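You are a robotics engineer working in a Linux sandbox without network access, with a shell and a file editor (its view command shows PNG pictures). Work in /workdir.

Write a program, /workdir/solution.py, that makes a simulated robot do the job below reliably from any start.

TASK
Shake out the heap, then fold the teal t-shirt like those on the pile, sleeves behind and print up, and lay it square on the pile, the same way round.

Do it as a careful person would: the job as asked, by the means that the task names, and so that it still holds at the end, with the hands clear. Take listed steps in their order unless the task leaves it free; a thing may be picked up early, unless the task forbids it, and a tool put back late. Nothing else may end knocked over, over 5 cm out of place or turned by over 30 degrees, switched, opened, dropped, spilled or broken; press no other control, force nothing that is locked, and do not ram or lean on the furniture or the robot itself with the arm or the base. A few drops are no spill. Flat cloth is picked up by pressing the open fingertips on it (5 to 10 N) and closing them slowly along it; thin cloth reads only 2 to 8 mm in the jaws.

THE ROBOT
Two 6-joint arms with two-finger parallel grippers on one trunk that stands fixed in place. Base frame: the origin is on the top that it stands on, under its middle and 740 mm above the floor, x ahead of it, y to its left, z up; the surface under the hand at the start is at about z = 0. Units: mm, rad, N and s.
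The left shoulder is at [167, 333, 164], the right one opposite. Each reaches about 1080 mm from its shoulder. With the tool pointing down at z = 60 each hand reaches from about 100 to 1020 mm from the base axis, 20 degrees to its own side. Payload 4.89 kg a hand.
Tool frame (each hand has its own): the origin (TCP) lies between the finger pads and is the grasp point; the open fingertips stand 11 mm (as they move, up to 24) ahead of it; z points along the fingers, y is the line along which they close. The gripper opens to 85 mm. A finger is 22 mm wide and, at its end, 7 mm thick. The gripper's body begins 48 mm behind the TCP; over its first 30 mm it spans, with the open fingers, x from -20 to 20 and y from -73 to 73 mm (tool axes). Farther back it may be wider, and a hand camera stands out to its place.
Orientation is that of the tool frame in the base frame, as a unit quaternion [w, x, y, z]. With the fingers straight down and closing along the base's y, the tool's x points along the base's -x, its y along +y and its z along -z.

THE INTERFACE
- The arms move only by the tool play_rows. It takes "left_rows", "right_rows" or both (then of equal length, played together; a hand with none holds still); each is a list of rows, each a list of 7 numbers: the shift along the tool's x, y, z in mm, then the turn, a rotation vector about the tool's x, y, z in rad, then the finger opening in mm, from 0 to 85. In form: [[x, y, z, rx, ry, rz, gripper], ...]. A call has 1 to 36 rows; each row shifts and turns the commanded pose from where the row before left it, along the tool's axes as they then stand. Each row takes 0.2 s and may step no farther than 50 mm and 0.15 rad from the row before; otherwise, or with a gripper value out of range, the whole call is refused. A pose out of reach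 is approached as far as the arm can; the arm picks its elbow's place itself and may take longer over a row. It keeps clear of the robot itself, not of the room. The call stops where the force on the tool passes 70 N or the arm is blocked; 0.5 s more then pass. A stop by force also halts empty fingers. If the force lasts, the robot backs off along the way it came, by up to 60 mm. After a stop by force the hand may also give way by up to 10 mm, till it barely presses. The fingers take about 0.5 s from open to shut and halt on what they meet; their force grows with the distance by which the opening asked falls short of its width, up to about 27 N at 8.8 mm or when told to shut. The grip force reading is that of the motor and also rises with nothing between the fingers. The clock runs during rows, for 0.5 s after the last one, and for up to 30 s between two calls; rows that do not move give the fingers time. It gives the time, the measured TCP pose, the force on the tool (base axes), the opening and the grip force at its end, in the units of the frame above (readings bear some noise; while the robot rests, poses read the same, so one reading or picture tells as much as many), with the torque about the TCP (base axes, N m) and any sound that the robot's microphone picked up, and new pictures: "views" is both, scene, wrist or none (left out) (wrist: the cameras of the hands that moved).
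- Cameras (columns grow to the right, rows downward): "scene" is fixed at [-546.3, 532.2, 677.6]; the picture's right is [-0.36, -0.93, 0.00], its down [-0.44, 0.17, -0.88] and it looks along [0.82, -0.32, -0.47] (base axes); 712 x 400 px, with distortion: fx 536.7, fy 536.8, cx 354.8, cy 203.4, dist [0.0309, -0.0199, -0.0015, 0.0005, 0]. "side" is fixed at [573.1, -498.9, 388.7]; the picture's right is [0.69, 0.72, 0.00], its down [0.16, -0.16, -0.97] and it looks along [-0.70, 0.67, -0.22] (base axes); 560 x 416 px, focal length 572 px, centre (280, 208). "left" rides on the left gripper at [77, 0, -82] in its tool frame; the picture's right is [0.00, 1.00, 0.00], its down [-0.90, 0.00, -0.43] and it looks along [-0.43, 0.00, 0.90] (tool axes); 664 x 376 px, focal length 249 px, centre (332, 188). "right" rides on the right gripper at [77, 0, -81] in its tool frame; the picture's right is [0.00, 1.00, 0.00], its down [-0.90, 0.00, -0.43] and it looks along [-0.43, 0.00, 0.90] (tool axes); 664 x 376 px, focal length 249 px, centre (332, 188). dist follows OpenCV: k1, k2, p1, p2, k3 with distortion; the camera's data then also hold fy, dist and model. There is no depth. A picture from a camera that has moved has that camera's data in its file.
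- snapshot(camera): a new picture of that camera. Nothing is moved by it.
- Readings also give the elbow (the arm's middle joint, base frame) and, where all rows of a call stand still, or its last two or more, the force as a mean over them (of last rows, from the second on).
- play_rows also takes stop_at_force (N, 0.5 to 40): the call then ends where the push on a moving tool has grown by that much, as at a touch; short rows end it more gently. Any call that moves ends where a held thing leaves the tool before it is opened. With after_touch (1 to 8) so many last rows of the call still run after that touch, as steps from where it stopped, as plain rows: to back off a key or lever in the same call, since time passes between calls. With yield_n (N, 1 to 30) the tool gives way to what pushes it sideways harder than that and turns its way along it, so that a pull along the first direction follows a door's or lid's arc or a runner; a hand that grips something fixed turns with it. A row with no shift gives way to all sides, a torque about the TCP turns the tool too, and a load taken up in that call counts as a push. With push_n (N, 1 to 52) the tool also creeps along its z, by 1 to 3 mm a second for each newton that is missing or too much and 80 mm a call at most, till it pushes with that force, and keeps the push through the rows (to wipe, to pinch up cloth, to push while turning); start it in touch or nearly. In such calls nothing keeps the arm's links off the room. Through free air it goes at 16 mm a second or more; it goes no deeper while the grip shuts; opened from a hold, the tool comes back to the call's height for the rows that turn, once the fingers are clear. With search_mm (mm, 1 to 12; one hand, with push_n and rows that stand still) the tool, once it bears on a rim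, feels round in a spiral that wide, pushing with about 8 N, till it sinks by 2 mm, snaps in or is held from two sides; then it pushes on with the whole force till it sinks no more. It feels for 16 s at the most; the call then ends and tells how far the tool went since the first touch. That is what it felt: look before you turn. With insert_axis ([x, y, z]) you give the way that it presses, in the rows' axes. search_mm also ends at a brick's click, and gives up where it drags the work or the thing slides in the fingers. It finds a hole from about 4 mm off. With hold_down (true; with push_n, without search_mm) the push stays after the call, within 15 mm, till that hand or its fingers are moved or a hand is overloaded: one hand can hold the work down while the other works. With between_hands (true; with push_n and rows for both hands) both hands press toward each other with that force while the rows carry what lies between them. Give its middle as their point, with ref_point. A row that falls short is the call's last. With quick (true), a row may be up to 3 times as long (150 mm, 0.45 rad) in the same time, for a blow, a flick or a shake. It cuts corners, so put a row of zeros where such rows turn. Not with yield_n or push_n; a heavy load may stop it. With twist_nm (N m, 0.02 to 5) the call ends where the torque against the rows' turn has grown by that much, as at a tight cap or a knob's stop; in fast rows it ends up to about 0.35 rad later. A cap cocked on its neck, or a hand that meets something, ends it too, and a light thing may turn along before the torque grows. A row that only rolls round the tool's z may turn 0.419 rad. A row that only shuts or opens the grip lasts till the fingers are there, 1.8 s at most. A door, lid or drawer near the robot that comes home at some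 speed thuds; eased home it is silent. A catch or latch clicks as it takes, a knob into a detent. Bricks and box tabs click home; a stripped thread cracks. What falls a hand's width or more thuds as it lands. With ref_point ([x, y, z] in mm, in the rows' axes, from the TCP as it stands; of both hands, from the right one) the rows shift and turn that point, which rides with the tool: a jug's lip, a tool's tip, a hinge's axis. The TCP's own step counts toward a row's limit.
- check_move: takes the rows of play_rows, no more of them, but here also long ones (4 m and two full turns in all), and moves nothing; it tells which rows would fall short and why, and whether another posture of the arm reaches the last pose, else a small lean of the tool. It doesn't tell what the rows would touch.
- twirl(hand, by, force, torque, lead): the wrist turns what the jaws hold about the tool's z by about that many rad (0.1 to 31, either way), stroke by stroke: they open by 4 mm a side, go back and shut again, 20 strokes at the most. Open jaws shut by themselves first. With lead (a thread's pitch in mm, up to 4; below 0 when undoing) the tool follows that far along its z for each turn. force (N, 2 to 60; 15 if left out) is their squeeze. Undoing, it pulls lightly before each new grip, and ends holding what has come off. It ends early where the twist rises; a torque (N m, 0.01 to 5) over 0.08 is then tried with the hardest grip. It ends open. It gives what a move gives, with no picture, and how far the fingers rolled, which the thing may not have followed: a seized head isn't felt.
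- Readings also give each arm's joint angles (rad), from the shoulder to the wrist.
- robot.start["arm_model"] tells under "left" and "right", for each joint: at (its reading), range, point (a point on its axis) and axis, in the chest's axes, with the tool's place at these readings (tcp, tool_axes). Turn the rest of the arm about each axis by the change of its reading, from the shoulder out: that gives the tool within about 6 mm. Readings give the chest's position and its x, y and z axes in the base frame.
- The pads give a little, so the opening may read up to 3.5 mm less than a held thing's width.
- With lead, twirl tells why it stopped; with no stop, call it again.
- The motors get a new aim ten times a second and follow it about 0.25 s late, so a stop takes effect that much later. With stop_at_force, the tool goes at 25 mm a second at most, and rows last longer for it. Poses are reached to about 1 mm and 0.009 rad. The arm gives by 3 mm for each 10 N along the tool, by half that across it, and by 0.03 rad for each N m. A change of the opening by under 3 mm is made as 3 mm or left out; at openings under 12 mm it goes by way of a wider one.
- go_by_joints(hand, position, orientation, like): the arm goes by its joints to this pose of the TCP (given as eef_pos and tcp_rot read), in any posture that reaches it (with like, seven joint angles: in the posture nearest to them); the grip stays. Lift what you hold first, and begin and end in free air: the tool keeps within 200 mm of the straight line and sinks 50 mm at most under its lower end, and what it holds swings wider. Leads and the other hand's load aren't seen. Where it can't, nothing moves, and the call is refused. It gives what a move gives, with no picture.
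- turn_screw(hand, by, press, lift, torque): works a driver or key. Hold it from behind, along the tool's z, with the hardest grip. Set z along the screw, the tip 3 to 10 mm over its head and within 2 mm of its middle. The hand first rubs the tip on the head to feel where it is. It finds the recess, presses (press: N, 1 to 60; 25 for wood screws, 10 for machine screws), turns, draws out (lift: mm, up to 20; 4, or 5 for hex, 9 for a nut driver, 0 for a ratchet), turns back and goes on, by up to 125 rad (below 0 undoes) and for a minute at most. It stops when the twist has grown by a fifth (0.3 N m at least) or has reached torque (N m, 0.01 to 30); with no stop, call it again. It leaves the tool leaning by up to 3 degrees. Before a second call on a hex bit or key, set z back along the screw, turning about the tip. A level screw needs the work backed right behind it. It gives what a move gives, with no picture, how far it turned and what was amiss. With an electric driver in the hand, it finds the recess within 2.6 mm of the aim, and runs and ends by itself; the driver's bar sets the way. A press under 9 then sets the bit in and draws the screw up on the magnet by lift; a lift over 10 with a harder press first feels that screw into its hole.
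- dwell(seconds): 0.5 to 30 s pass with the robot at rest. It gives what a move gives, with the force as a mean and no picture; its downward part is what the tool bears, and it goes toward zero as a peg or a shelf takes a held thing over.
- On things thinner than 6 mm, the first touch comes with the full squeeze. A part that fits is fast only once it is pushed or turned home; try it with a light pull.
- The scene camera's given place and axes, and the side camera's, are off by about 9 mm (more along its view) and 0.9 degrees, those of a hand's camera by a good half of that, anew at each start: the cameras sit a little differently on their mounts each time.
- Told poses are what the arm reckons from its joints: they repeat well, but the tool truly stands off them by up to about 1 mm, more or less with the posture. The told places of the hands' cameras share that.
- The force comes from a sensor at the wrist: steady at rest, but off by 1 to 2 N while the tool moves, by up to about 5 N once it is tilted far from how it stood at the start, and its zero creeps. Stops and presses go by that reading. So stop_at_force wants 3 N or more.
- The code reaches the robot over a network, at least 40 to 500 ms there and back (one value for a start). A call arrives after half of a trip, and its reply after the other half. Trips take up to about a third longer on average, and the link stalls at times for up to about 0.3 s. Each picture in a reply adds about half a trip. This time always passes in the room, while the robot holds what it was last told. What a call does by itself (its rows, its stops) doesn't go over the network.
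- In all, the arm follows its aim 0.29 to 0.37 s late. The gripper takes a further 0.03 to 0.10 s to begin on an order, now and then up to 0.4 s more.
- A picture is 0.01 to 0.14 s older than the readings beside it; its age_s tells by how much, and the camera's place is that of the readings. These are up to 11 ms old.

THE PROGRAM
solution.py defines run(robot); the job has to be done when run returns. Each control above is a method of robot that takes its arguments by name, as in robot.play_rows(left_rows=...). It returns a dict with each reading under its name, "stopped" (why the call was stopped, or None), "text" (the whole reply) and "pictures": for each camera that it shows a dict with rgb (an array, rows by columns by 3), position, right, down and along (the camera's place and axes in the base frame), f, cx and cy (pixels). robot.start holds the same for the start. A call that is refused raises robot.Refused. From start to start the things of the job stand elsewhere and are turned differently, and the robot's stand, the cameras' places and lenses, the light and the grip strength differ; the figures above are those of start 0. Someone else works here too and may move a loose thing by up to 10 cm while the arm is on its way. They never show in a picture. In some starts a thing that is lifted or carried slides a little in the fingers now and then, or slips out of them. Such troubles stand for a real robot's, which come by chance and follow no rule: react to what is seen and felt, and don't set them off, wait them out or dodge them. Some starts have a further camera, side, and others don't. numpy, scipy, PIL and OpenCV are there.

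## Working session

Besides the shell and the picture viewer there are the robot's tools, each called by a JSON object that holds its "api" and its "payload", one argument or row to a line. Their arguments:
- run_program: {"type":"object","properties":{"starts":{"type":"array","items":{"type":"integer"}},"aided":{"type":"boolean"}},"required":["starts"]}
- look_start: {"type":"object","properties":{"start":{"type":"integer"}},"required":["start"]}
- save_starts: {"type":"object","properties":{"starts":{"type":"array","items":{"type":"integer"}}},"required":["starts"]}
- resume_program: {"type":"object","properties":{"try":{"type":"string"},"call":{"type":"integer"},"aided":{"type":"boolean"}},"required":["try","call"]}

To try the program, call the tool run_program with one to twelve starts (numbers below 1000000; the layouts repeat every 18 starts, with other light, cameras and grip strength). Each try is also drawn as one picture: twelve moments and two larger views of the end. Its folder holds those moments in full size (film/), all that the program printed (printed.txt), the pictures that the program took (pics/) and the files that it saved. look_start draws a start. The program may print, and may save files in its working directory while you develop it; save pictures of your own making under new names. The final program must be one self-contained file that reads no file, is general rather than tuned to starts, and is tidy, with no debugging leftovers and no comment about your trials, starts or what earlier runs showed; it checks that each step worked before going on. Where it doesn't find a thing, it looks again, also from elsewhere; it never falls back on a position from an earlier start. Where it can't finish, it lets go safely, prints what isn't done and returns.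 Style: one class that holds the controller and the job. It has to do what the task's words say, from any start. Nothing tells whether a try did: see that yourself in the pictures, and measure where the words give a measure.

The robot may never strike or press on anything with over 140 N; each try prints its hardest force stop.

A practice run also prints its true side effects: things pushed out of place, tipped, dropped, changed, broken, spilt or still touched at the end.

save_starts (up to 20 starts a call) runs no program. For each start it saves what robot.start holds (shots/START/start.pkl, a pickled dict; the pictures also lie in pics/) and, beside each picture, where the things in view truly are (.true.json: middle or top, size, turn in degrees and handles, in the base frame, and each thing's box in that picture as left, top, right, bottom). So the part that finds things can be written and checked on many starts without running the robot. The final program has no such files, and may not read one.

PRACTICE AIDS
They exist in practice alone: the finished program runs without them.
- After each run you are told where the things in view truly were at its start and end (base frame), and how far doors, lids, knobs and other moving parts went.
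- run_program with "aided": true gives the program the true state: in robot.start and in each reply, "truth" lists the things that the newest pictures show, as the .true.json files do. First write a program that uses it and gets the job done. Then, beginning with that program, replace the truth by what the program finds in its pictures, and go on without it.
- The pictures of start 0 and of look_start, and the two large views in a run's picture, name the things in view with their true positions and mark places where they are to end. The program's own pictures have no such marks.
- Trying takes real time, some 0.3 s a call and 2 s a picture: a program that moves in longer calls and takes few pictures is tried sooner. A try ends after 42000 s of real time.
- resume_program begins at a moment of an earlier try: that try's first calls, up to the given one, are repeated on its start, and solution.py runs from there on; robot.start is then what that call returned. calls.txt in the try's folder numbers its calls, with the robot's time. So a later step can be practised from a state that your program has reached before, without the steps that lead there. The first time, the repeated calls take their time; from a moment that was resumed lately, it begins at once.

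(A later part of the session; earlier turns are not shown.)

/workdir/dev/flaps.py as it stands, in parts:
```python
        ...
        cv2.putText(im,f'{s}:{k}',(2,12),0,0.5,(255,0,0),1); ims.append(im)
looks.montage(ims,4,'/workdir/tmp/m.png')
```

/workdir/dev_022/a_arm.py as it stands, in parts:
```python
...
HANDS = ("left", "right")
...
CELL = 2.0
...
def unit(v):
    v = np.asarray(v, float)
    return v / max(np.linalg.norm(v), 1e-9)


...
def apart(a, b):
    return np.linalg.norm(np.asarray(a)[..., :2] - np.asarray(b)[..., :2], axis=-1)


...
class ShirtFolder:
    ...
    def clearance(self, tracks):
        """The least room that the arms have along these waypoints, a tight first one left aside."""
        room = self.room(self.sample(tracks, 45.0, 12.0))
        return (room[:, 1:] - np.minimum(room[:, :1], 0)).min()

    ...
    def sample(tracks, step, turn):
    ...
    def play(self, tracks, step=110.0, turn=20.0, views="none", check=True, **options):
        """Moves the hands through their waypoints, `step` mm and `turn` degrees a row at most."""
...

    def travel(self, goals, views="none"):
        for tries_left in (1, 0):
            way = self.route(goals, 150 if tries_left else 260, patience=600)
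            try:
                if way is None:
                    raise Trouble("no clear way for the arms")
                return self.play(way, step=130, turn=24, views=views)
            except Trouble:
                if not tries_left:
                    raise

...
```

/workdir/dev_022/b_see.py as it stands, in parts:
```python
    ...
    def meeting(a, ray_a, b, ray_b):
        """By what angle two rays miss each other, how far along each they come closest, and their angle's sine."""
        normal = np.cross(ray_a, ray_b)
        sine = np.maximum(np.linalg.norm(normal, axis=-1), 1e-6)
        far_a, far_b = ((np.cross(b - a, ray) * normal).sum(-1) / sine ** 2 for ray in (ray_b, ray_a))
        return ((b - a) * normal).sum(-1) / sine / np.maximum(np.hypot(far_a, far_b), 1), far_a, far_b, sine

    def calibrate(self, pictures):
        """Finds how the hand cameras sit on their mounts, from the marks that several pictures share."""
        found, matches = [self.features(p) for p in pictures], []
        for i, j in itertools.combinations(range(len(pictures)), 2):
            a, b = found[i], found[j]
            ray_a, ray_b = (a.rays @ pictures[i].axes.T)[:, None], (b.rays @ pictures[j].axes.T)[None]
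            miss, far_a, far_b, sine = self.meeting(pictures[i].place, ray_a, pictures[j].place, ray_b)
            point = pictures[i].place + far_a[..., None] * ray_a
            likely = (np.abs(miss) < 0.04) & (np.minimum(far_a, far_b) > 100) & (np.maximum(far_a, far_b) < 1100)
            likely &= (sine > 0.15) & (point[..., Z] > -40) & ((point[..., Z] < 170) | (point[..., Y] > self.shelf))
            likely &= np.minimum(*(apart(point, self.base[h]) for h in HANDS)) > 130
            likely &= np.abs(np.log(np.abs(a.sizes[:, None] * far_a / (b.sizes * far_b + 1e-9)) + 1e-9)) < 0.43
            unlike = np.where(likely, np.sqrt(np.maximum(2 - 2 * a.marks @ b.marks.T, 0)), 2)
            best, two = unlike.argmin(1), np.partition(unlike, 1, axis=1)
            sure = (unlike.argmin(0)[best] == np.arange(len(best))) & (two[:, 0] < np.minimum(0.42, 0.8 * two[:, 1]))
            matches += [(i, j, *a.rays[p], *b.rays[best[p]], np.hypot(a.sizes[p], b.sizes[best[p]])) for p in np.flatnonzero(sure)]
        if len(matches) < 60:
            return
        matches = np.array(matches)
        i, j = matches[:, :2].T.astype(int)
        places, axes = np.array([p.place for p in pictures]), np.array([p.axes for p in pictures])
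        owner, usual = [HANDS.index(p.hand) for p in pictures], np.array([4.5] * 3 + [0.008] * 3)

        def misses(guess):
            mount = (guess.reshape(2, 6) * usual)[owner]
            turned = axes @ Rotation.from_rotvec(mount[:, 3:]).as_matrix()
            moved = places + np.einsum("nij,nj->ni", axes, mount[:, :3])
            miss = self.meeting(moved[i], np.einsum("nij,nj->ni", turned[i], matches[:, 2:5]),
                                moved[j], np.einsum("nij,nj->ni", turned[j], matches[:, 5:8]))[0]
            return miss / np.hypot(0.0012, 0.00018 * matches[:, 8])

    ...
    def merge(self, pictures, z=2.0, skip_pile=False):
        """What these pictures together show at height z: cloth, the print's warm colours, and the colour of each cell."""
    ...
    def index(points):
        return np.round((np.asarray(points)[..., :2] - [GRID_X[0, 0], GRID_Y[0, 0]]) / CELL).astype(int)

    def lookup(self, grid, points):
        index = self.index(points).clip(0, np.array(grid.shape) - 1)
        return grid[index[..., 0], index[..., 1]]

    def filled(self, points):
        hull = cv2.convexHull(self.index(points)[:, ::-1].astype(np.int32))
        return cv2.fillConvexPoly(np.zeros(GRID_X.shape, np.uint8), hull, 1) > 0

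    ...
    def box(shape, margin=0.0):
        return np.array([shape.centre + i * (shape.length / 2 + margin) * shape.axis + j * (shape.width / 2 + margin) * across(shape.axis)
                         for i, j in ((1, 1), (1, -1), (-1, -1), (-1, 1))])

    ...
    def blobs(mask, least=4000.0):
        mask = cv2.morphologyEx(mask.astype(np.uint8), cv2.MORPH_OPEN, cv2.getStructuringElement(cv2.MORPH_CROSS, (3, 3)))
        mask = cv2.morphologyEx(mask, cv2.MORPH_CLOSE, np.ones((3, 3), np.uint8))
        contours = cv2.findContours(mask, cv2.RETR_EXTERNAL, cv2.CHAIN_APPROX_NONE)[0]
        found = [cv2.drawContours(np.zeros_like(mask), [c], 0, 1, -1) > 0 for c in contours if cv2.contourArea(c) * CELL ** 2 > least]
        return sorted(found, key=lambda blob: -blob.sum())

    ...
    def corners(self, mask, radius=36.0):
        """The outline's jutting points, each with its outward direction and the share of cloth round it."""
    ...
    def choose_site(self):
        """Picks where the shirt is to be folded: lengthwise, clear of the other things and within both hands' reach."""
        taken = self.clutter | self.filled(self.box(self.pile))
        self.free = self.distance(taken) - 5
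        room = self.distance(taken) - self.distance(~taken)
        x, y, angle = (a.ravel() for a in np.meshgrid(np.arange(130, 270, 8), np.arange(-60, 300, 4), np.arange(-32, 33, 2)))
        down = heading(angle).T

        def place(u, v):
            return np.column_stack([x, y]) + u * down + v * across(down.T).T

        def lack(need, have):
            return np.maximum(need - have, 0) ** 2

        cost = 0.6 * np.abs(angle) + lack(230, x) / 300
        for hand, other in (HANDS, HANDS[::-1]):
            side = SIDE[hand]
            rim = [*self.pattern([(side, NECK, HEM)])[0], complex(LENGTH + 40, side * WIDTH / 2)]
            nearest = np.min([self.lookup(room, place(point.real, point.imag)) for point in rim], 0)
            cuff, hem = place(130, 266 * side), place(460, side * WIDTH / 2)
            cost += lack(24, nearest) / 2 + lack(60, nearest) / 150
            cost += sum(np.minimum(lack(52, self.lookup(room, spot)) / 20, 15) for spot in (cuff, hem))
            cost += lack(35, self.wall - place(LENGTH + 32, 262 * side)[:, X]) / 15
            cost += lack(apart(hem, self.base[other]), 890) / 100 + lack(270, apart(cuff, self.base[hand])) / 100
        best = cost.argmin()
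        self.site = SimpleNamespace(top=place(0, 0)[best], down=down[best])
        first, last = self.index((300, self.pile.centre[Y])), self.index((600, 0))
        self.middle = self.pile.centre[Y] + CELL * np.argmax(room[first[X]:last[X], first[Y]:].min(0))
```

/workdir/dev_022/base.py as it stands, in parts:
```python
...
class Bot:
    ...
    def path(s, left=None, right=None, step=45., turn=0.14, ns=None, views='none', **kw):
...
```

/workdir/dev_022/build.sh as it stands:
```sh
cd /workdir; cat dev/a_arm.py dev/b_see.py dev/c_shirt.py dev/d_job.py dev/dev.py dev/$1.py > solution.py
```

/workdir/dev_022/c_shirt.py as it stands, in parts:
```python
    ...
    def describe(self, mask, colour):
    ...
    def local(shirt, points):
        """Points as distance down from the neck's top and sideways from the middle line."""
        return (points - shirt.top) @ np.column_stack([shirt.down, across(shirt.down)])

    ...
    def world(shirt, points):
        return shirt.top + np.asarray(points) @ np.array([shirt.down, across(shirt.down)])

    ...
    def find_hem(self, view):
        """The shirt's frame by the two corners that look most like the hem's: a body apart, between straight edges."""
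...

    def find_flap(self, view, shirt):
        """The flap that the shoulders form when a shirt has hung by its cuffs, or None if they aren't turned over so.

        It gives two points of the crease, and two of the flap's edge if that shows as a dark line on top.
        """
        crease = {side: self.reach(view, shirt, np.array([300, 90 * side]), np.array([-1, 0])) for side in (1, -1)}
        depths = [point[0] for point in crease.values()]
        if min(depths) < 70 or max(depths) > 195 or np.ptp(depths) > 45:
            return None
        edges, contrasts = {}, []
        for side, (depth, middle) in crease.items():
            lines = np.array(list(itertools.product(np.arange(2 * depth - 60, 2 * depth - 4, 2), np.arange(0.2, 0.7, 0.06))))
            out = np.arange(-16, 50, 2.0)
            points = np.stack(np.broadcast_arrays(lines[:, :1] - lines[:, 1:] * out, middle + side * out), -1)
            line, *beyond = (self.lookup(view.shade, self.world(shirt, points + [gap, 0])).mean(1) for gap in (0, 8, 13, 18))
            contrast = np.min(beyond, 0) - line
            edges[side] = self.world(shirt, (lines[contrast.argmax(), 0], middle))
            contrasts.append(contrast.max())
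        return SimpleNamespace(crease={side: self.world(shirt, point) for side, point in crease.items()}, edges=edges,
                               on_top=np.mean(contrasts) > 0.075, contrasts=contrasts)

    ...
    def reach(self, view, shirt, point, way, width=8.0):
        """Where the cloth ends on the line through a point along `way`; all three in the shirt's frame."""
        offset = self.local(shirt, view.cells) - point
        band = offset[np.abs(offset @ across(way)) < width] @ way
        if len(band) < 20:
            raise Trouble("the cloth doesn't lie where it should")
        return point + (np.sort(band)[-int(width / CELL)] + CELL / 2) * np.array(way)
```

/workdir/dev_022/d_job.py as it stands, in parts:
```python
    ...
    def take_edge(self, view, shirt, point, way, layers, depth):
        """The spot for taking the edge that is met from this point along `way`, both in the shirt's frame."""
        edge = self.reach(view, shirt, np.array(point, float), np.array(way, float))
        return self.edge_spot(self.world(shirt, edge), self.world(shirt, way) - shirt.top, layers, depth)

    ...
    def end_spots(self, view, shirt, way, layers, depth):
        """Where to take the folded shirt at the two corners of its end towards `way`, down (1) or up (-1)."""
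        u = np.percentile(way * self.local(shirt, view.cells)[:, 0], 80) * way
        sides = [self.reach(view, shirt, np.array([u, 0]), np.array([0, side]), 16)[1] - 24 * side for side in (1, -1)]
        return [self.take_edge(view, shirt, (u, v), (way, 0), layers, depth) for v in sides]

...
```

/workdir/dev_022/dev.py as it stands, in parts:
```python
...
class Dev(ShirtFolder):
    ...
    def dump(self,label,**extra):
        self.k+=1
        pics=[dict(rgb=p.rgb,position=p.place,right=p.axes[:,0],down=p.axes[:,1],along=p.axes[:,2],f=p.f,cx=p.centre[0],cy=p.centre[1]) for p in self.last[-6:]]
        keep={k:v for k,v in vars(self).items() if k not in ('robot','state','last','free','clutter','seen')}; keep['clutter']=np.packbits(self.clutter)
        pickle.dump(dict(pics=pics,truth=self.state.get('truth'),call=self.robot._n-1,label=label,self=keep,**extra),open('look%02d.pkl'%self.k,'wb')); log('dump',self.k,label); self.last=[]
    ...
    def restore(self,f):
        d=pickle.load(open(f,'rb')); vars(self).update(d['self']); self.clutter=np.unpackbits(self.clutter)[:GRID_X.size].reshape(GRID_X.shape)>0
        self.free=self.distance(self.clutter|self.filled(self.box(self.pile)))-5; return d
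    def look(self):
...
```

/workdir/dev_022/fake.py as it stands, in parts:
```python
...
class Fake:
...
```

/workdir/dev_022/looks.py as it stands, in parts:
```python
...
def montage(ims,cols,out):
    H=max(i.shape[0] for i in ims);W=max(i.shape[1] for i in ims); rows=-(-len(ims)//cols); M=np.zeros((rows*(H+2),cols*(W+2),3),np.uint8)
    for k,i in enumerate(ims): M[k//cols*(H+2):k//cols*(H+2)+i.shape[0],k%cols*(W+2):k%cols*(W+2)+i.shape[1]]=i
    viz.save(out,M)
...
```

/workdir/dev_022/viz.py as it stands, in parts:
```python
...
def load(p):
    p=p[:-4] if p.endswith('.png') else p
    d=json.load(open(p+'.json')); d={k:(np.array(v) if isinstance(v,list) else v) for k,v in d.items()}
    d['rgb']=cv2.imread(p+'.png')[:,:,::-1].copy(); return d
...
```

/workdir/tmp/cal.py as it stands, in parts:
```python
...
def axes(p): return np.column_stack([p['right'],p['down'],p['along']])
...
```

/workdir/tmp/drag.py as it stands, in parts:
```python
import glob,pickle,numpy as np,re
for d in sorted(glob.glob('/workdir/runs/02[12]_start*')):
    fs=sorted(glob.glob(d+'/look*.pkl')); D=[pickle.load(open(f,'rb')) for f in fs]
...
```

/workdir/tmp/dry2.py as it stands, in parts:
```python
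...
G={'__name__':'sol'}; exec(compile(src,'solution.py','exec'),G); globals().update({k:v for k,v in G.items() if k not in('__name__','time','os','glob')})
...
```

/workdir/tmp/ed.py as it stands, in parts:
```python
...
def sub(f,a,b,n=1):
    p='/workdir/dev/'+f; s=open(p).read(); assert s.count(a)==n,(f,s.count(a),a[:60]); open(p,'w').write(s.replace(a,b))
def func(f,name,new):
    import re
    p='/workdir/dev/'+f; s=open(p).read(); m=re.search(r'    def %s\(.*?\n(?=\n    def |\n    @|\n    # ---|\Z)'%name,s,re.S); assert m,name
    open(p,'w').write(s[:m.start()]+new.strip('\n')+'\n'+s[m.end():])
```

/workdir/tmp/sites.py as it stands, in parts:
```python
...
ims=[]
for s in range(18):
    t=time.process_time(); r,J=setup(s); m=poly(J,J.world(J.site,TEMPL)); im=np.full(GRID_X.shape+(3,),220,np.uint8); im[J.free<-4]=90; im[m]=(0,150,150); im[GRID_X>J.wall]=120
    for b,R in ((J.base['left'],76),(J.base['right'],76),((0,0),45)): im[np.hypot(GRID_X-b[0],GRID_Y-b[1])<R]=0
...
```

```bash
cd /workdir; for d in runs/02[12]_start*; do echo -n "${d##*start}: "; grep -E "^pile" $d/log.txt | awk '{printf "%s%s a%s L%s W%s top %s | ", $2,$3,$4,$5,$6,$7}'; grep -E "^run " $d/log.txt | awk '{printf "%s/%s ", $2,$4}'; echo; done; cat tmp/ed.py
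```

```text
12: [375.0,-333.0] a-0.0 L228.9 W200.0 top 58.8 | 517/470 409/365 405/365 211/196 
13: [314.3,-375.3] a2.6 L229.3 W202.7 top 61.3 | [290.0,-383.0] a0.0 L230.9 W204.1 top 60.9 | 513/470 510/470 407/365 405/365 213/198 512/470 511/470 
14: [246.1,-205.8] a-28.7 L228.4 W202.7 top 58.3 | 519/470 519/470 409/365 376/365 214/199 
15: [452.9,-352.7] a16.5 L229.2 W201.8 top 60.9 | 511/470 405/365 390/365 210/195 
16: [315.7,-286.5] a11.3 L230.5 W201.4 top 61.1 | 514/470 408/365 409/365 512/470 405/365 405/365 517/470 
17: [266.8,-259.5] a9.2 L226.9 W199.8 top 62.7 | [266.6,-259.5] a10.4 L228.2 W200.3 top 60.9 | [266.3,-259.4] a10.7 L228.4 W200.4 top 60.8 | [266.6,-260.2] a10.4 L228.7 W200.8 top 60.0 | [266.5,-259.7] a11.3 L229.3 W201.0 top 59.8 | [266.4,-260.0] a10.4 L228.5 W200.6 top 60.3 | [266.2,-260.0] a9.5 L227.4 W200.0 top 61.4 | [266.5,-260.0] a10.2 L228.3 W200.4 top 60.2 | [266.4,-260.0] a10.2 L228.6 W200.5 top 60.1 | [266.7,-260.3] a10.2 L228.0 W200.3 top 60.7 | 517/470 512/470 519/470 407/365 520/470 410/365 411/365 516/470 
18: [383.4,-218.6] a20.6 L227.6 W200.3 top 60.2 | 521/470 522/470 414/365 522/470 414/365 332/365 517/470 
19: [273.0,-273.0] a0.0 L228.9 W200.0 top 65.9 | [273.0,-273.0] a0.0 L228.9 W200.0 top 63.5 | [273.7,-273.0] a-2.2 L226.4 W197.8 top 68.4 | [274.0,-273.0] a0.0 L230.9 W200.0 top 63.4 | [274.0,-273.0] a-0.0 L230.9 W200.0 top 63.8 | [274.0,-273.0] a-0.0 L230.9 W200.0 top 64.4 | [274.0,-272.0] a0.0 L230.9 W202.1 top 62.3 | [274.0,-273.0] a-0.0 L230.9 W200.0 top 63.3 | [273.3,-273.7] a-1.4 L229.3 W200.5 top 63.3 | [274.0,-273.0] a-0.0 L230.9 W200.0 top 62.1 | [273.5,-273.6] a-3.1 L228.3 W199.9 top 64.5 | [274.0,-275.0] a0.0 L230.9 W200.0 top 62.7 | [273.9,-275.0] a-0.0 L230.8 W200.0 top 61.5 | [273.4,-275.0] a0.0 L229.8 W200.0 top 62.3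 | [267.7,-275.1] a-2.6 L237.4 W220.7 top 86.5 | 518/470 409/365 515/470 519/470 410/365 400/365 405/365 204/197 
21: [322.6,-232.8] a-26.6 L228.7 W203.8 top 58.4 | 516/470 415/365 522/470 415/365 405/365 415/365 414/365 
22: [344.9,-337.1] a-3.8 L231.0 W203.5 top 59.0 | 512/470 511/470 407/365 518/470 407/365 390/365 
28: [297.5,-346.7] a-23.6 L229.7 W201.8 top 57.7 | 511/470 407/365 510/470 514/470 514/470 513/470 510/470 
43: [262.1,-250.3] a18.4 L229.6 W200.2 top 62.3 | [261.4,-250.8] a18.9 L229.9 W200.2 top 62.0 | [261.5,-250.5] a18.4 L229.5 W200.2 top 62.6 | [261.5,-250.5] a18.4 L229.5 W200.2 top 61.7 | [262.1,-249.8] a16.1 L228.0 W199.5 top 63.1 | [261.5,-250.1] a16.4 L228.6 W200.0 top 61.6 | [261.5,-249.8] a16.4 L228.6 W199.8 top 62.0 | [261.8,-250.3] a16.4 L228.4 W199.7 top 62.2 | 520/470 518/470 410/365 390/365 205/190 
36: [384.4,-218.4] a19.4 L225.1 W198.0 top 63.6 | 514/470 520/470 411/365 411/365 358/365 520/470 411/365 358/365 520/470 411/365 
37: [272.3,-270.8] a-1.6 L227.4 W200.3 top 64.6 | [273.2,-272.2] a-1.4 L227.5 W199.7 top 64.2 | 514/470 406/365 391/365 211/196 
39: [325.0,-233.0] a-26.6 L225.9 W200.1 top 63.1 | 515/470 518/470 412/365 358/365 409/365 519/470 513/470 358/365 520/470 
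40: [346.6,-335.9] a-2.6 L228.6 W200.4 top 64.6 | 510/470 513/470 405/365 405/365 391/365 405/365 513/470 511/470 
42: [316.9,-324.6] a-2.5 L232.2 W203.4 top 61.3 | [317.4,-324.0] a-3.8 L230.8 W203.0 top 62.1 | 510/470 405/365 510/470 513/470 405/365 513/470 405/365 376/365 513/470 405/365 
44: [336.4,-371.4] a8.3 L226.3 W198.5 top 77.0 | [336.0,-371.2] a7.7 L229.8 W201.5 top 69.6 | 510/470 511/470 512/470 511/470 511/470 405/365 406/365 405/365 214/199 
45: [307.9,-355.4] a13.0 L230.0 W201.8 top 60.4 | [307.7,-355.6] a13.0 L230.0 W201.9 top 60.3 | 510/470 512/470 405/365 391/365 219/204 
46: [299.0,-346.8] a-23.8 L229.3 W201.9 top 60.8 | [298.4,-346.9] a-23.2 L231.2 W202.8 top 58.4 | 510/470 511/470 510/470 405/365 391/365 405/365 376/365 214/199 
49: [313.7,-375.0] a2.5 L230.3 W201.5 top 60.3 | [314.0,-375.0] a2.3 L230.7 W202.3 top 59.5 | 510/470 510/470 405/365 405/365 405/365 512/470 405/365 405/365 220/205 
52: [314.2,-287.2] a10.2 L229.6 W202.6 top 60.4 | 510/470 510/470 512/470 406/365 515/470 406/365 515/470 406/365 390/365 406/365 390/365 
53: [265.5,-257.8] a10.4 L229.6 W202.7 top 61.1 | 513/470 406/365 517/470 406/365 391/365 516/470 407/365 517/470 407/365 390/365 
61: [263.4,-248.2] a18.4 L225.6 W196.9 top 71.3 | 511/470 514/470 406/365 517/470 407/365 390/365 517/470 407/365 390/365 
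import sys
def sub(f,a,b,n=1):
    p='/workdir/dev/'+f; s=open(p).read(); assert s.count(a)==n,(f,s.count(a),a[:60]); open(p,'w').write(s.replace(a,b))
def func(f,name,new):
    import re
    p='/workdir/dev/'+f; s=open(p).read(); m=re.search(r'    def %s\(.*?\n(?=\n    def |\n    @|\n    # ---|\Z)'%name,s,re.S); assert m,name
    open(p,'w').write(s[:m.start()]+new.strip('\n')+'\n'+s[m.end():])
```

```bash
cd /workdir; cat > tmp/calerr.py <<'E'
import sys; A=sys.argv[1:]; sys.argv=['x']; sys.path.insert(0,'/workdir/tmp')
from dry2 import *
def pic(c): return NS(rgb=c['rgb'],f=c['f'],centre=np.array([c['cx'],c['cy']]),place=c['position'],axes=np.column_stack([c['right'],c['down'],c['along']]))
if __name__=='__main__':
  for d in sorted(sum([glob.glob(f'/workdir/runs/{a}_start*') for a in A],[])):
    r=fake.Fake(0); J=Dev(r); res={0:[],1:[]}
    for f in sorted(glob.glob(d+'/look*.pkl')):
        D=J.restore(f); t=[t for t in D['truth'] or [] if t['name']=='teal t-shirt']
        if D['label'] not in('cuffs','unfold','diag','open') or not t: continue
        for k,c in enumerate(sorted(D['pics'][-2:],key=lambda c:-c['position'][1])):
            b=J.blobs(J.merge([pic(c)],skip_pile=True).cloth)
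            if not b: continue
            cs=J.corners(b[0])
            for q in t[0]['own_corners'][:2]:
                n=[x for x in cs if apart(x.point,q)<14 and x.share<0.3]
                if n and q[2]<4 and abs(q[1]-c['position'][1])<330: res[k].append(n[0].point+2*n[0].outward-q[:2])
    print(d[-2:],*[f"{'LR'[k]} n{len(v)} {np.median(v,0).round() if v else ''}" for k,v in res.items()],np.concatenate([J.mount[h]*[1,1,1,57,57,57] for h in HANDS]).round(1).tolist())
E
python3 tmp/calerr.py 021 022
```

```text
12 L n1 [-0. -2.] R n0  [-2.5, 5.8, -1.7, 0.7, -0.3, -0.6, -0.2, -1.4, -0.4, 0.4, -0.2, 0.0]
13 L n0  R n2 [ 6. -1.] [-2.3, -1.4, -3.2, -0.1, 0.4, 0.1, 5.6, -1.0, 2.1, 0.1, 0.1, 0.3]
14 L n0  R n3 [ 2. -6.] [7.2, 3.6, 13.4, -0.1, 0.1, -0.3, 0.9, -1.0, 1.3, -0.2, -0.0, -0.2]
15 L n4 [ 2. -3.] R n2 [-2.  2.] [-0.9, 4.4, -6.5, -0.2, 0.5, 0.1, 2.8, 1.3, 2.6, 0.2, 0.3, 0.3]
16 L n0  R n2 [7. 6.] [-0.5, -3.6, -6.2, -0.7, 0.2, -0.0, -0.9, 5.9, -4.1, -0.2, -0.1, -0.5]
17 L n2 [0. 5.] R n0  [2.4, -7.8, -12.8, 0.2, -0.1, -0.2, 4.4, -2.9, 4.0, 0.2, 0.0, 0.1]
18 L n4 [-0. -1.] R n3 [-1. -0.] [3.8, 1.2, -0.4, 0.2, -0.1, -0.6, 2.0, -4.7, 3.6, 0.6, 0.2, 0.0]
19 L n2 [ 6. -7.] R n0  [0.4, -3.7, -8.6, 0.7, -0.1, -0.4, 4.6, -1.1, -6.6, -0.5, 0.3, -0.2]
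21 L n3 [-0. -2.] R n5 [-2.  1.] [6.2, -0.4, 0.2, -0.0, 0.6, -0.3, 1.4, -4.0, -4.0, 0.3, 0.4, 0.2]
22 L n2 [-1. -4.] R n3 [ 2. -2.] [2.7, -3.4, -4.5, 0.3, 0.4, 0.2, 3.5, 4.0, 6.1, 0.1, 0.7, -0.3]
28 L n0  R n0  [-1.7, -1.1, 0.1, 0.1, 0.2, 0.4, -2.1, 0.9, -0.3, 0.0, -0.1, -0.1]
43 L n1 [ 3. -4.] R n1 [-0.  9.] [8.7, 2.5, -0.9, -0.2, -0.6, 0.1, 3.0, 1.4, 0.5, -0.7, -0.1, 0.3]
36 L n7 [ 2. -4.] R n1 [ 1. -5.] [-2.3, -5.0, 3.8, -0.3, -0.3, -0.2, 1.6, -1.6, -4.0, -0.2, -0.4, -0.5]
37 L n0  R n0  [-1.2, 5.4, 6.5, -0.5, 0.2, -0.1, 2.4, -2.7, -1.9, -0.2, 0.3, -1.1]
39 L n4 [-2.  1.] R n1 [-0. 10.] [-1.0, 4.0, 15.0, -0.1, -0.4, 0.2, -8.1, 0.2, 8.8, -0.3, 0.1, 0.2]
40 L n7 [-3. -5.] R n5 [-3. -1.] [2.5, 0.0, 1.8, -0.3, 0.1, -0.4, 7.1, 0.0, -8.6, 0.3, 0.1, -0.7]
42 L n7 [-0. -3.] R n4 [-3.  2.] [-0.2, 1.5, -5.5, -0.2, -0.2, -0.8, 5.2, 3.3, -3.9, 0.4, 0.2, 0.5]
44 L n2 [-8. -4.] R n1 [-8.  6.] [5.5, -1.1, -14.9, 0.1, -0.1, 0.3, 3.6, 2.8, -28.1, 0.1, 0.3, -0.5]
45 L n2 [ 1. -4.] R n0  [0.4, 0.7, 5.5, 0.3, -0.1, -0.1, 0.9, -0.6, -0.7, 0.2, -0.6, 0.1]
46 L n5 [ 3. -1.] R n3 [ 1. -1.] [4.3, 2.2, -7.2, -0.3, -0.1, -0.3, 4.8, 5.8, 3.9, 0.2, -0.2, -0.2]
49 L n4 [-0. -4.] R n2 [1. 1.] [2.0, 6.2, 1.3, -0.3, -0.2, -0.6, 3.9, 0.5, -3.2, -0.3, 0.0, 0.1]
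52 L n7 [-2. -4.] R n4 [-3. -2.] [-4.0, 1.7, -0.0, -0.2, -0.1, 0.3, -4.0, 0.7, -11.4, -0.3, 0.4, -0.1]
53 L n9 [-2. -3.] R n3 [-5.  2.] [1.3, -0.8, 2.1, 0.1, -0.4, 0.4, -8.3, -2.2, -8.3, -0.1, 0.7, -0.5]
61 L n3 [ -4. -10.] R n4 [ 0. -2.] [-0.8, -6.8, -14.4, -0.1, -0.4, -0.8, 6.0, 1.8, 3.9, -0.1, -0.0, -0.3]
```

```bash
cd /workdir; ls runs/022_start44/pics | head -8; for d in runs/02[12]_start*; do echo -n "${d##*start}: "; for h in left right; do f=$(ls $d/pics/*_$h.json | head -1); python3 -c "
import json,sys; j=json.load(open('$f')); print({k:v for k,v in j.items() if k not in ('position','right','down','along','age_s','camera','width','height')},end=' ')"; done; echo; done | cut -c1-250
```

```text
000_left.json
000_left.png
000_right.json
000_right.png
000_scene.json
000_scene.png
000_side.json
000_side.png
12: {'f': 249.2, 'cx': 332.0, 'cy': 188.0} {'f': 249.2, 'cx': 332.0, 'cy': 188.0} 
13: {'f': 249.2, 'cx': 332.0, 'cy': 188.0} {'f': 249.2, 'cx': 332.0, 'cy': 188.0} 
14: {'f': 249.2, 'cx': 332.0, 'cy': 188.0} {'f': 249.2, 'cx': 332.0, 'cy': 188.0} 
15: {'f': 249.2, 'cx': 332.0, 'cy': 188.0} {'f': 249.2, 'cx': 332.0, 'cy': 188.0} 
16: {'f': 249.2, 'cx': 332.0, 'cy': 188.0} {'f': 249.2, 'cx': 332.0, 'cy': 188.0} 
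17: {'f': 249.2, 'cx': 332.0, 'cy': 188.0} {'f': 249.2, 'cx': 332.0, 'cy': 188.0} 
18: {'f': 249.2, 'cx': 332.0, 'cy': 188.0} {'f': 249.2, 'cx': 332.0, 'cy': 188.0} 
19: {'f': 249.2, 'cx': 332.0, 'cy': 188.0} {'f': 249.2, 'cx': 332.0, 'cy': 188.0} 
21: {'f': 249.2, 'cx': 332.0, 'cy': 188.0} {'f': 249.2, 'cx': 332.0, 'cy': 188.0} 
22: {'f': 249.2, 'cx': 332.0, 'cy': 188.0} {'f': 249.2, 'cx': 332.0, 'cy': 188.0} 
28: {'f': 249.2, 'cx': 332.0, 'cy': 188.0} {'f': 249.2, 'cx': 332.0, 'cy': 188.0} 
43: {'f': 249.2, 'cx': 332.0, 'cy': 188.0} {'f': 249.2, 'cx': 332.0, 'cy': 188.0} 
36: {'f': 249.2, 'cx': 332.0, 'cy': 188.0} {'f': 249.2, 'cx': 332.0, 'cy': 188.0} 
37: {'f': 249.2, 'cx': 332.0, 'cy': 188.0} {'f': 249.2, 'cx': 332.0, 'cy': 188.0} 
39: {'f': 249.2, 'cx': 332.0, 'cy': 188.0} {'f': 249.2, 'cx': 332.0, 'cy': 188.0} 
40: {'f': 249.2, 'cx': 332.0, 'cy': 188.0} {'f': 249.2, 'cx': 332.0, 'cy': 188.0} 
42: {'f': 249.2, 'cx': 332.0, 'cy': 188.0} {'f': 249.2, 'cx': 332.0, 'cy': 188.0} 
44: {'f': 249.2, 'cx': 332.0, 'cy': 188.0} {'f': 249.2, 'cx': 332.0, 'cy': 188.0} 
45: {'f': 249.2, 'cx': 332.0, 'cy': 188.0} {'f': 249.2, 'cx': 332.0, 'cy': 188.0} 
46: {'f': 249.2, 'cx': 332.0, 'cy': 188.0} {'f': 249.2, 'cx': 332.0, 'cy': 188.0} 
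49: {'f': 249.2, 'cx': 332.0, 'cy': 188.0} {'f': 249.2, 'cx': 332.0, 'cy': 188.0} 
52: {'f': 249.2, 'cx': 332.0, 'cy': 188.0} {'f': 249.2, 'cx': 332.0, 'cy': 188.0} 
53: {'f': 249.2, 'cx': 332.0, 'cy': 188.0} {'f': 249.2, 'cx': 332.0, 'cy': 188.0} 
61: {'f': 249.2, 'cx': 332.0, 'cy': 188.0} {'f': 249.2, 'cx': 332.0, 'cy': 188.0} 
```

```bash
cd /workdir; cat > tmp/cal2.py <<'E'
import sys; A=sys.argv[1:]; sys.argv=['x']; sys.path.insert(0,'/workdir/tmp')
from dry2 import *
import re,inspect,textwrap
def load(d,n=18):
    out=[]
    for f in sorted(glob.glob(d+'/pics/*_left.json')+glob.glob(d+'/pics/*_right.json'))[2:2+n]:
        j=json.load(open(f)); out.append(NS(hand='left' if 'left' in f else 'right',rgb=cv2.imread(f[:-4]+'png')[...,::-1].copy(),f=j['f'],centre=np.array([j['cx'],j['cy']]),place=np.array(j['position'],float),axes=np.column_stack([j['right'],j['down'],j['along']])))
    return out
code=re.search(r'    def calibrate\(.*?        if len\(matches\) < 60',src,re.S).group(0).replace('if len(matches) < 60','return np.array(matches)').replace('def calibrate','def matches_of')
exec(textwrap.dedent(code),G)
if __name__=='__main__':
    J=Dev(fake.Fake(0)); out={}
    for d in sorted(glob.glob('/workdir/runs/02[12]_start*')):
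        P=load(d); out[d]=G['matches_of'](J,P[:12]); print(d[-2:],len(out[d]),end=';')
    pickle.dump(out,open('/workdir/tmp/matches.pkl','wb'))
E
python3 tmp/cal2.py
cat > tmp/cal3.py <<'E'
import sys; sys.path.insert(0,'/workdir/tmp')
from cal2 import *
M=pickle.load(open('/workdir/tmp/matches.pkl','rb')); J=Dev(fake.Fake(0))
def fit(P,m,usual,tolend=2):
    i,j=m[:,:2].T.astype(int); places,axes=np.array([p.place for p in P]),np.array([p.axes for p in P]); owner=np.array([HANDS.index(p.hand) for p in P]); n=len(usual)
    def ray(r,mt):
        uv=r[:,:2]/r[:,2:]; uv=uv*(1+mt[:,6:7]+mt[:,7:8]*(uv**2).sum(1,keepdims=True))+mt[:,8:10]; r=np.c_[uv,np.ones(len(uv))]; return r/np.linalg.norm(r,axis=1,keepdims=True)
    def misses(g,full=False):
        mt=(g.reshape(2,n)*usual)[owner]; T=axes@Rotation.from_rotvec(mt[:,3:6]).as_matrix(); mv=places+np.einsum('nij,nj->ni',axes,mt[:,:3])
        ra=np.einsum('nij,nj->ni',T[i],ray(m[:,2:5],mt[i])); o=J.meeting(mv[i],ra,mv[j],np.einsum('nij,nj->ni',T[j],ray(m[:,5:8],mt[j])))
        if full: return mv[i]+o[1][:,None]*ra
        return o[0]/np.hypot(0.0012,0.00018*m[:,8])
    g=np.zeros(2*n)
    for t in np.geomspace(18,tolend,12):
        w=1/(1+(misses(g)/t)**2); s=least_squares(lambda g:np.r_[misses(g)*w,g],g,max_nfev=5); g=s.x
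    sd=np.sqrt(np.diag(np.linalg.inv(s.jac.T@s.jac)))
    return g.reshape(2,n)*usual,misses(g),sd.reshape(2,n)*usual,misses(g,True)
if __name__=='__main__':
  for d,m in M.items():
    P=load(d,12); print(d[-2:],len(m),end=' ')
    for extra in ([1e-9]*4,[0.015,0.015,1e-9,1e-9]):
        mt,r,sd,pts=fit(P,m,np.array([4.5]*3+[0.008]*3+extra)); print('| med %.2f in %.2f z'%(np.median(abs(r)),(abs(r)<2).mean()),mt[:,2].round(),sd[:,2].round(1),*(['f',(mt[:,6]*100).round(1),'k',(mt[:,7]*100).round(1)] if extra[0]>1e-5 else []),end=' ')
    print()
E
python3 tmp/cal3.py
```

```text
12 1258;13 698;14 551;15 1194;16 1270;17 1014;18 1553;19 991;21 925;22 893;28 763;43 885;36 1372;37 812;39 1094;40 1028;42 933;44 955;45 837;46 699;49 792;52 930;53 803;61 983;12 1258 | med 1.15 in 0.63 z [-2. -0.] [0.5 0.5] | med 1.16 in 0.63 z [ 0. -1.] [1. 1.] f [0.2 0. ] k [ 0.3 -0.5] 
13 698 | med 1.10 in 0.63 z [-3.  2.] [0.7 0.6] | med 1.14 in 0.63 z [-3.  2.] [1.2 1.3] f [ 0.1 -0.4] k [-0.2  0.4] 
14 551 | med 1.06 in 0.64 z [13.  1.] [0.8 0.7] | med 1.04 in 0.64 z [ 8. -5.] [1.8 2.1] f [-1.  -1.5] k [-0.4 -0.6] 
15 1194 | med 1.60 in 0.54 z [-6.  3.] [0.6 0.5] | med 1.58 in 0.54 z [-7. -0.] [1. 1.] f [ 0.6 -0.6] k [-0.6 -0.2] 
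16 1270 | med 1.34 in 0.58 z [-6. -4.] [0.6 0.5] | med 1.33 in 0.58 z [-6. -7.] [1.1 1.1] f [-0.1 -0.6] k [-0. -0.] 
17 1014 | med 1.24 in 0.63 z [-13.   4.] [0.6 0.5] | med 1.20 in 0.63 z [-16.  -2.] [1.2 1.3] f [-0.8 -1.3] k [-0.1 -0.3] 
18 1553 | med 0.92 in 0.67 z [-0.  4.] [0.5 0.4] | med 0.91 in 0.66 z [-1.  4.] [1.2 0.8] f [-0.2 -0. ] k [ 0. -0.] 
19 991 | med 1.50 in 0.57 z [-9. -7.] [0.6 0.6] | med 1.45 in 0.58 z [ -7. -16.] [1.1 1.6] f [ 0.1 -2. ] k [ 0.4 -0.3] 
21 925 | med 0.72 in 0.71 z [ 0. -4.] [0.5 0.5] | med 0.72 in 0.72 z [ 1. -4.] [1.2 1.4] f [0.1 0.1] k [ 0.3 -0.2] 
22 893 | med 0.79 in 0.72 z [-4.  6.] [0.6 0.5] | med 0.77 in 0.72 z [-1.  5.] [1.6 1. ] f [ 0.8 -0.2] k [0.  0.1] 
28 763 | med 1.35 in 0.59 z [ 0. -0.] [0.7 0.7] | med 1.32 in 0.60 z [-5. -1.] [1.6 1.4] f [-0.7 -0.2] k [-0.6 -0.3] 
43 885 | med 2.31 in 0.47 z [-1.  0.] [0.8 0.7] | med 2.29 in 0.48 z [-4. -3.] [1.4 1.4] f [-1.1 -1.7] k [0.  0.5] 
36 1372 | med 1.20 in 0.63 z [ 4. -4.] [0.5 0.5] | med 1.12 in 0.63 z [-3. -5.] [1.1 1. ] f [-0.9 -0.3] k [-0.7 -0.5] 
37 812 | med 1.42 in 0.58 z [ 6. -2.] [0.6 0.6] | med 1.37 in 0.58 z [ 4. -3.] [1.3 1.4] f [-1.  -0.4] k [ 0.1 -0. ] 
39 1094 | med 1.07 in 0.65 z [15.  9.] [0.5 0.5] | med 1.05 in 0.65 z [13.  5.] [1.2 1.2] f [-0.3 -0.7] k [-0.1 -0.5] 
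40 1028 | med 1.26 in 0.60 z [ 2. -9.] [0.6 0.5] | med 1.28 in 0.60 z [ 1. -9.] [1.4 1. ] f [-0.4 -0.4] k [0.  0.4] 
42 933 | med 1.44 in 0.58 z [-5. -4.] [0.7 0.5] | med 1.43 in 0.60 z [-6. -8.] [1.5 1.1] f [-0.9 -1.3] k [0.7 0.3] 
44 955 | med 1.49 in 0.58 z [-15. -28.] [0.7 0.6] | med 1.41 in 0.59 z [-16. -27.] [1.1 1.2] f [-0.3  0.5] k [-0.  -0.3] 
45 837 | med 1.05 in 0.62 z [ 6. -1.] [0.7 0.6] | med 1.02 in 0.62 z [2. 0.] [2. 1.] f [-0.5  0.1] k [-0.3  0.1] 
46 699 | med 1.46 in 0.55 z [-7.  4.] [0.9 0.7] | med 1.42 in 0.56 z [-13.  -1.] [2.5 1.4] f [-0.8 -0.8] k [-0.1 -1.1] 
49 792 | med 1.40 in 0.56 z [ 1. -3.] [0.7 0.6] | med 1.34 in 0.58 z [-3. -8.] [1.3 1.2] f [-1.4 -1.5] k [-0.3 -0. ] 
52 930 | med 1.50 in 0.58 z [ -0. -11.] [0.6 0.6] | med 1.50 in 0.58 z [ -0. -14.] [1.2 1.6] f [-0.3 -0.5] k [ 0.2 -0.1] 
53 803 | med 1.13 in 0.63 z [ 2. -8.] [0.6 0.6] | med 1.17 in 0.63 z [ 0. -9.] [1.3 1.8] f [-0.9 -0.6] k [0.3 0.7] 
61 983 | med 2.43 in 0.45 z [-14.   4.] [0.7 0.7] | med 2.39 in 0.46 z [-15.   1.] [1.3 1.3] f [-1.5 -0.3] k [ 1.1 -0.9] 
```

```bash
cd /workdir; cat runs/022_start44/pics/003_left.json; echo; for d in runs/02[12]_start*; do echo -n "${d##*start}: "; python3 -c "
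import json,glob
for h in ('left','right'): print([json.load(open(f)).get('age_s') for f in sorted(glob.glob('$d/pics/*_%s.json'%h))[1:6]],end=' ')"; echo; done; sed -n 1,16p runs/022_start44/log.txt | grep '^#' | cut -c1-200
```

```text
12: [0.031, 0.034, 0.038, 0.022, 0.037] [0.021, 0.025, 0.028, 0.045, 0.027] 
13: [0.034, 0.046, 0.033, 0.039, 0.033] [0.044, 0.023, 0.043, 0.016, 0.043] 
14: [0.043, 0.041, 0.037, 0.016, 0.046] [0.023, 0.02, 0.016, 0.029, 0.025] 
15: [0.034, 0.036, 0.047, 0.036, 0.016] [0.046, 0.014, 0.025, 0.014, 0.027] 
16: [0.036, 0.029, 0.033, 0.034, 0.045] [0.032, 0.026, 0.03, 0.03, 0.041] 
17: [0.019, 0.02, 0.045, 0.022, 0.022] [0.022, 0.023, 0.048, 0.025, 0.025] 
18: [0.024, 0.025, 0.042, 0.03, 0.028] [0.042, 0.042, 0.026, 0.048, 0.046] 
19: [0.062, 0.088, 0.078, 0.092, 0.077] [0.072, 0.066, 0.089, 0.07, 0.087] 
21: [0.022, 0.029, 0.027, 0.029, 0.044] [0.036, 0.043, 0.041, 0.042, 0.025] 
22: [0.024, 0.035, 0.039, 0.026, 0.039] [0.039, 0.017, 0.021, 0.041, 0.021] 
28: [0.019, 0.043, 0.021, 0.041, 0.02] [0.036, 0.026, 0.038, 0.025, 0.038] 
43: [0.023, 0.023, 0.017, 0.027, 0.045] [0.022, 0.023, 0.016, 0.027, 0.044] 
36: [0.04, 0.046, 0.025, 0.028, 0.028] [0.025, 0.03, 0.044, 0.046, 0.046] 
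37: [0.03, 0.038, 0.026, 0.032, 0.041] [0.053, 0.027, 0.049, 0.055, 0.03] 
39: [0.031, 0.047, 0.032, 0.031, 0.029] [0.028, 0.043, 0.028, 0.027, 0.025] 
40: [0.03, 0.038, 0.025, 0.028, 0.038] [0.028, 0.036, 0.023, 0.026, 0.036] 
42: [0.109, 0.11, 0.123, 0.098, 0.128] [0.107, 0.107, 0.121, 0.128, 0.125] 
44: [0.092, 0.102, 0.094, 0.086, 0.084] [0.103, 0.08, 0.072, 0.097, 0.095] 
45: [0.028, 0.032, 0.037, 0.051, 0.039] [0.029, 0.034, 0.038, 0.019, 0.04] 
46: [0.031, 0.024, 0.034, 0.026, 0.014] [0.037, 0.03, 0.04, 0.031, 0.02] 
49: [0.039, 0.023, 0.038, 0.045, 0.021] [0.048, 0.031, 0.047, 0.054, 0.03] 
52: [0.04, 0.041, 0.021, 0.033, 0.016] [0.044, 0.044, 0.025, 0.037, 0.019] 
53: [0.021, 0.054, 0.046, 0.043, 0.043] [0.037, 0.036, 0.028, 0.025, 0.025] 
61: [0.126, 0.134, 0.129, 0.118, 0.133] [0.11, 0.118, 0.113, 0.135, 0.117] 
#2 t=1.9 w=2  l:[380.4,280.1,489.8,0,-19.2,0.2] F[-1,-0.2,-0.3] M[0.04,-0.07,-0.03] g85.3 r:[379.9,-149.5,489.8,-0,-19.5,0.2] F[-0.3,0,0.6] M[0,-0.03,-0.01] g85.3
#4 t=4.7 w=5  l:[327.3,329.6,330.3,-79.8,-0.6,-0.2] F[0.1,-0.4,0.3] M[0.03,0,0.01] g85.3 r:[428.8,-60.9,299.7,-99.7,-0.4,-0.4] F[0.1,-0.1,0.1] M[0,0,-0.01] g85.3
#6 t=8.2 w=8  l:[479.9,199.1,399.8,-164.9,9.9,0.2] F[0.5,0.8,0.7] M[-0.14,0.08,-0.02] g85.3 r:[479.3,-220.2,329.8,-150.3,-0.3,0.2] F[-0.1,0.2,0.0] M[-0.03,0,-0.01] g85.3
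#8 t=11.6 w=10  l:[429.7,160.5,259.7,-100.1,0.2,15.0] F[-0.2,0.4,0.9] M[-0.11,-0.01,0.0] g85.3 r:[360.2,-279.7,399.8,60,0.3,0.0] F[0.1,0.1,-0.2] M[-0.01,0.04,-0.02] g85.3
#10 t=14.9 w=13  l:[400.1,200.1,330.3,79.8,-0.3,-0.2] F[-0.2,0.4,0.1] M[-0.06,-0.05,-0.02] g85.3 r:[519.7,-129.9,299.5,165.1,-0.1,0.0] F[0,-0.1,-0.2] M[0.01,-0.01,-0.01] g85.3
#12 t=18.2 w=16  l:[450.3,300,489.9,0.1,-9.1,-0.0] F[-0.3,-0.2,-0.1] M[0.01,-0.03,-0.02] g85.3 r:[449,-199.5,490.5,-0.1,-8.9,-0.1] F[-0.1,0.3,0.1] M[-0.04,0,-0.02] g85.3
#14 t=32.7 w=88  l:[439.8,407.6,490,0.1,-9.2,-0.2] F[0.4,0.3,0.5] M[-0.04,0.03,-0.01] g85.3 r:[421,-359.9,379.5,0.1,-0.2,0.3] F[0.2,-0.3,-0.1] M[0.03,0.03,0.0] g85.3
#16 t=35.4 w=91  l:[444.3,-40.2,417.6,-0.2,-17.9,-12.9] F[0.5,0.3,-0.8] M[-0.07,0.11,0.0] g85.3 r:[445.4,-370.4,420.1,0.1,-17.6,-0.4] F[0.5,-0.3,0.3] M[0.02,0.06,-0.03] g85.3cat: runs/022_start44/pics/003_left.json: No such file or directory
```

```bash
cd /workdir
cat > tmp/e1.py <<'E'
import sys; sys.path.insert(0,'/workdir/tmp')
from ed import *
sub('a_arm.py','''                return self.play(way, step=130, turn=24, views=views)''','''                return self.play({h: track + track[-1:] * 2 for h, track in way.items()}, step=130, turn=24, views=views)''')
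sub('a_arm.py','''    def travel(self, goals, views="none"):
''','''    def travel(self, goals, views="none"):
        """Takes the hands to these poses and lets them come to rest there."""
''')
sub('a_arm.py','self.sample(tracks, 45.0, 12.0)','self.sample(tracks, 28.0, 10.0)')
sub('b_see.py','taken = self.clutter | self.filled(self.box(self.pile))','taken = self.clutter | self.filled(self.box(self.pile, 8))')
sub('dev.py','self.filled(self.box(self.pile)))-5','self.filled(self.box(self.pile,8)))-5')
sub('b_see.py','''            cost += lack(24, nearest) / 2 + lack(60, nearest) / 150
''','''            lane = np.min([self.lookup(room, place(u, 262 * side)) for u in range(130, 260, 12)], 0)
            cost += lack(20, nearest) / 2 + lack(55, nearest) / 150 + np.minimum(lack(42, lane) / 25, 40)
''')
sub('b_see.py','np.minimum(lack(52, self.lookup(room, spot)) / 20, 15)','np.minimum(lack(48, self.lookup(room, spot)) / 20, 15)')
func('c_shirt.py','find_flap','''
    def find_flap(self, view, hem):
        """The flap that the shoulders form when a shirt has hung by its cuffs, or None if they aren't turned over so.

        It gives two points of the crease, and two of the flap's edge if that shows as a dark line on top.
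        """
        depths = [self.reach(view, hem, (300, 90 * side), (-1, 0))[0] for side in (1, -1)]
        if min(depths) < 70 or max(depths) > 195 or np.ptp(depths) > 45:
            return None
        chest, waist = (self.world(hem, np.mean([self.reach(view, hem, (u, 0), (0, side)) for side in (1, -1)], 0)) for u in (290, 430))
        shirt = SimpleNamespace(top=waist - 430 * unit(waist - chest), down=unit(waist - chest))
        crease = {side: self.reach(view, shirt, (300, 100 * side), (-1, 0)) for side in (1, -1)}
        skew, edges, contrasts = (crease[1] - crease[-1])[0] / 200, {}, []
        for side, (depth, middle) in crease.items():
            lines = np.array(list(itertools.product(np.arange(2 * depth - 64, 2 * depth - 12, 2), np.arange(0.28, 0.62, 0.055) - 2 * side * skew)))
            middle, out = middle - 170 * skew, np.arange(-28, 46, 2.0)
            points = np.stack(np.broadcast_arrays(lines[:, :1] - lines[:, 1:] * out, middle + side * out), -1)
            line, *beyond = (self.lookup(view.shade, self.world(shirt, points + [gap, 0])).mean(1) for gap in (0, 8, 13, 18))
            contrast = np.min(beyond, 0) - line
            edges[side] = self.world(shirt, (lines[contrast.argmax(), 0], middle))
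            contrasts.append(contrast.max())
        return SimpleNamespace(crease={side: self.world(shirt, point) for side, point in crease.items()}, edges=edges,
                               on_top=np.mean(contrasts) > 0.075, contrasts=contrasts)
''')
sub('c_shirt.py','''        offset = self.local(shirt, view.cells) - point
''','''        offset, way = self.local(shirt, view.cells) - point, np.array(way, float)
''')
sub('c_shirt.py','+ CELL / 2) * np.array(way)','+ CELL / 2) * way')
sub('d_job.py','self.reach(view, shirt, np.array(point, float), np.array(way, float))','self.reach(view, shirt, point, way)')
sub('d_job.py','self.reach(view, shirt, np.array([u, 0]), np.array([0, side]), 16)','self.reach(view, shirt, (u, 0), (0, side), 16)')
E
python3 tmp/e1.py; sh dev/build.sh x1; sed -i 's/J.free<-4/J.free<-4/' tmp/sites.py; python3 tmp/sites.py
cat > tmp/flap2.py <<'E'
import sys; A=sys.argv[1:]; sys.argv=['x']; sys.path.insert(0,'/workdir/tmp')
from dry2 import *
from calerr import pic
sys.path.insert(0,'/workdir/dev'); import looks
J=Dev(fake.Fake(0)); ims=[]
for d in sorted(glob.glob('/workdir/runs/022_start*')):
    for f in sorted(glob.glob(d+'/look*.pkl')):
        D=J.restore(f)
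        if not D['label'].startswith('cuffs'): continue
        plan=J.merge([pic(c) for c in D['pics'][-2:]],skip_pile=True); v=J.describe(J.blobs(plan.cloth)[0],plan.colour); h=J.find_hem(v); fl=h and J.find_flap(v,h)
        if not fl: continue
        t=[t for t in D['truth'] if t['name']=='teal t-shirt'][0]
        res=1.3; U,V=np.meshgrid(np.arange(100,300,res),np.arange(-170,170,res),indexing='ij'); P=J.world(h,np.dstack([U,V])); im=np.dstack([(170+J.lookup(v.shade,P)*400).clip(0,255)]*3).astype(np.uint8).copy()
        px=lambda p:(int((J.local(h,p)[1]+170)/res),int((J.local(h,p)[0]-100)/res))
        for e in fl.edges.values(): cv2.drawMarker(im,px(e),(255,0,0),cv2.MARKER_CROSS,7)
        cv2.putText(im,'%s:%s %.2f %.2f z%d'%(d[-2:],f[-6:-4],*fl.contrasts,t['neck'][2]),(2,12),0,0.45,(255,255,0) if fl.on_top else (0,0,255),1); ims.append(im)
looks.montage(ims,7,'/workdir/tmp/m.png')
E
python3 tmp/flap2.py
```

```text
0.24263542999999999
```

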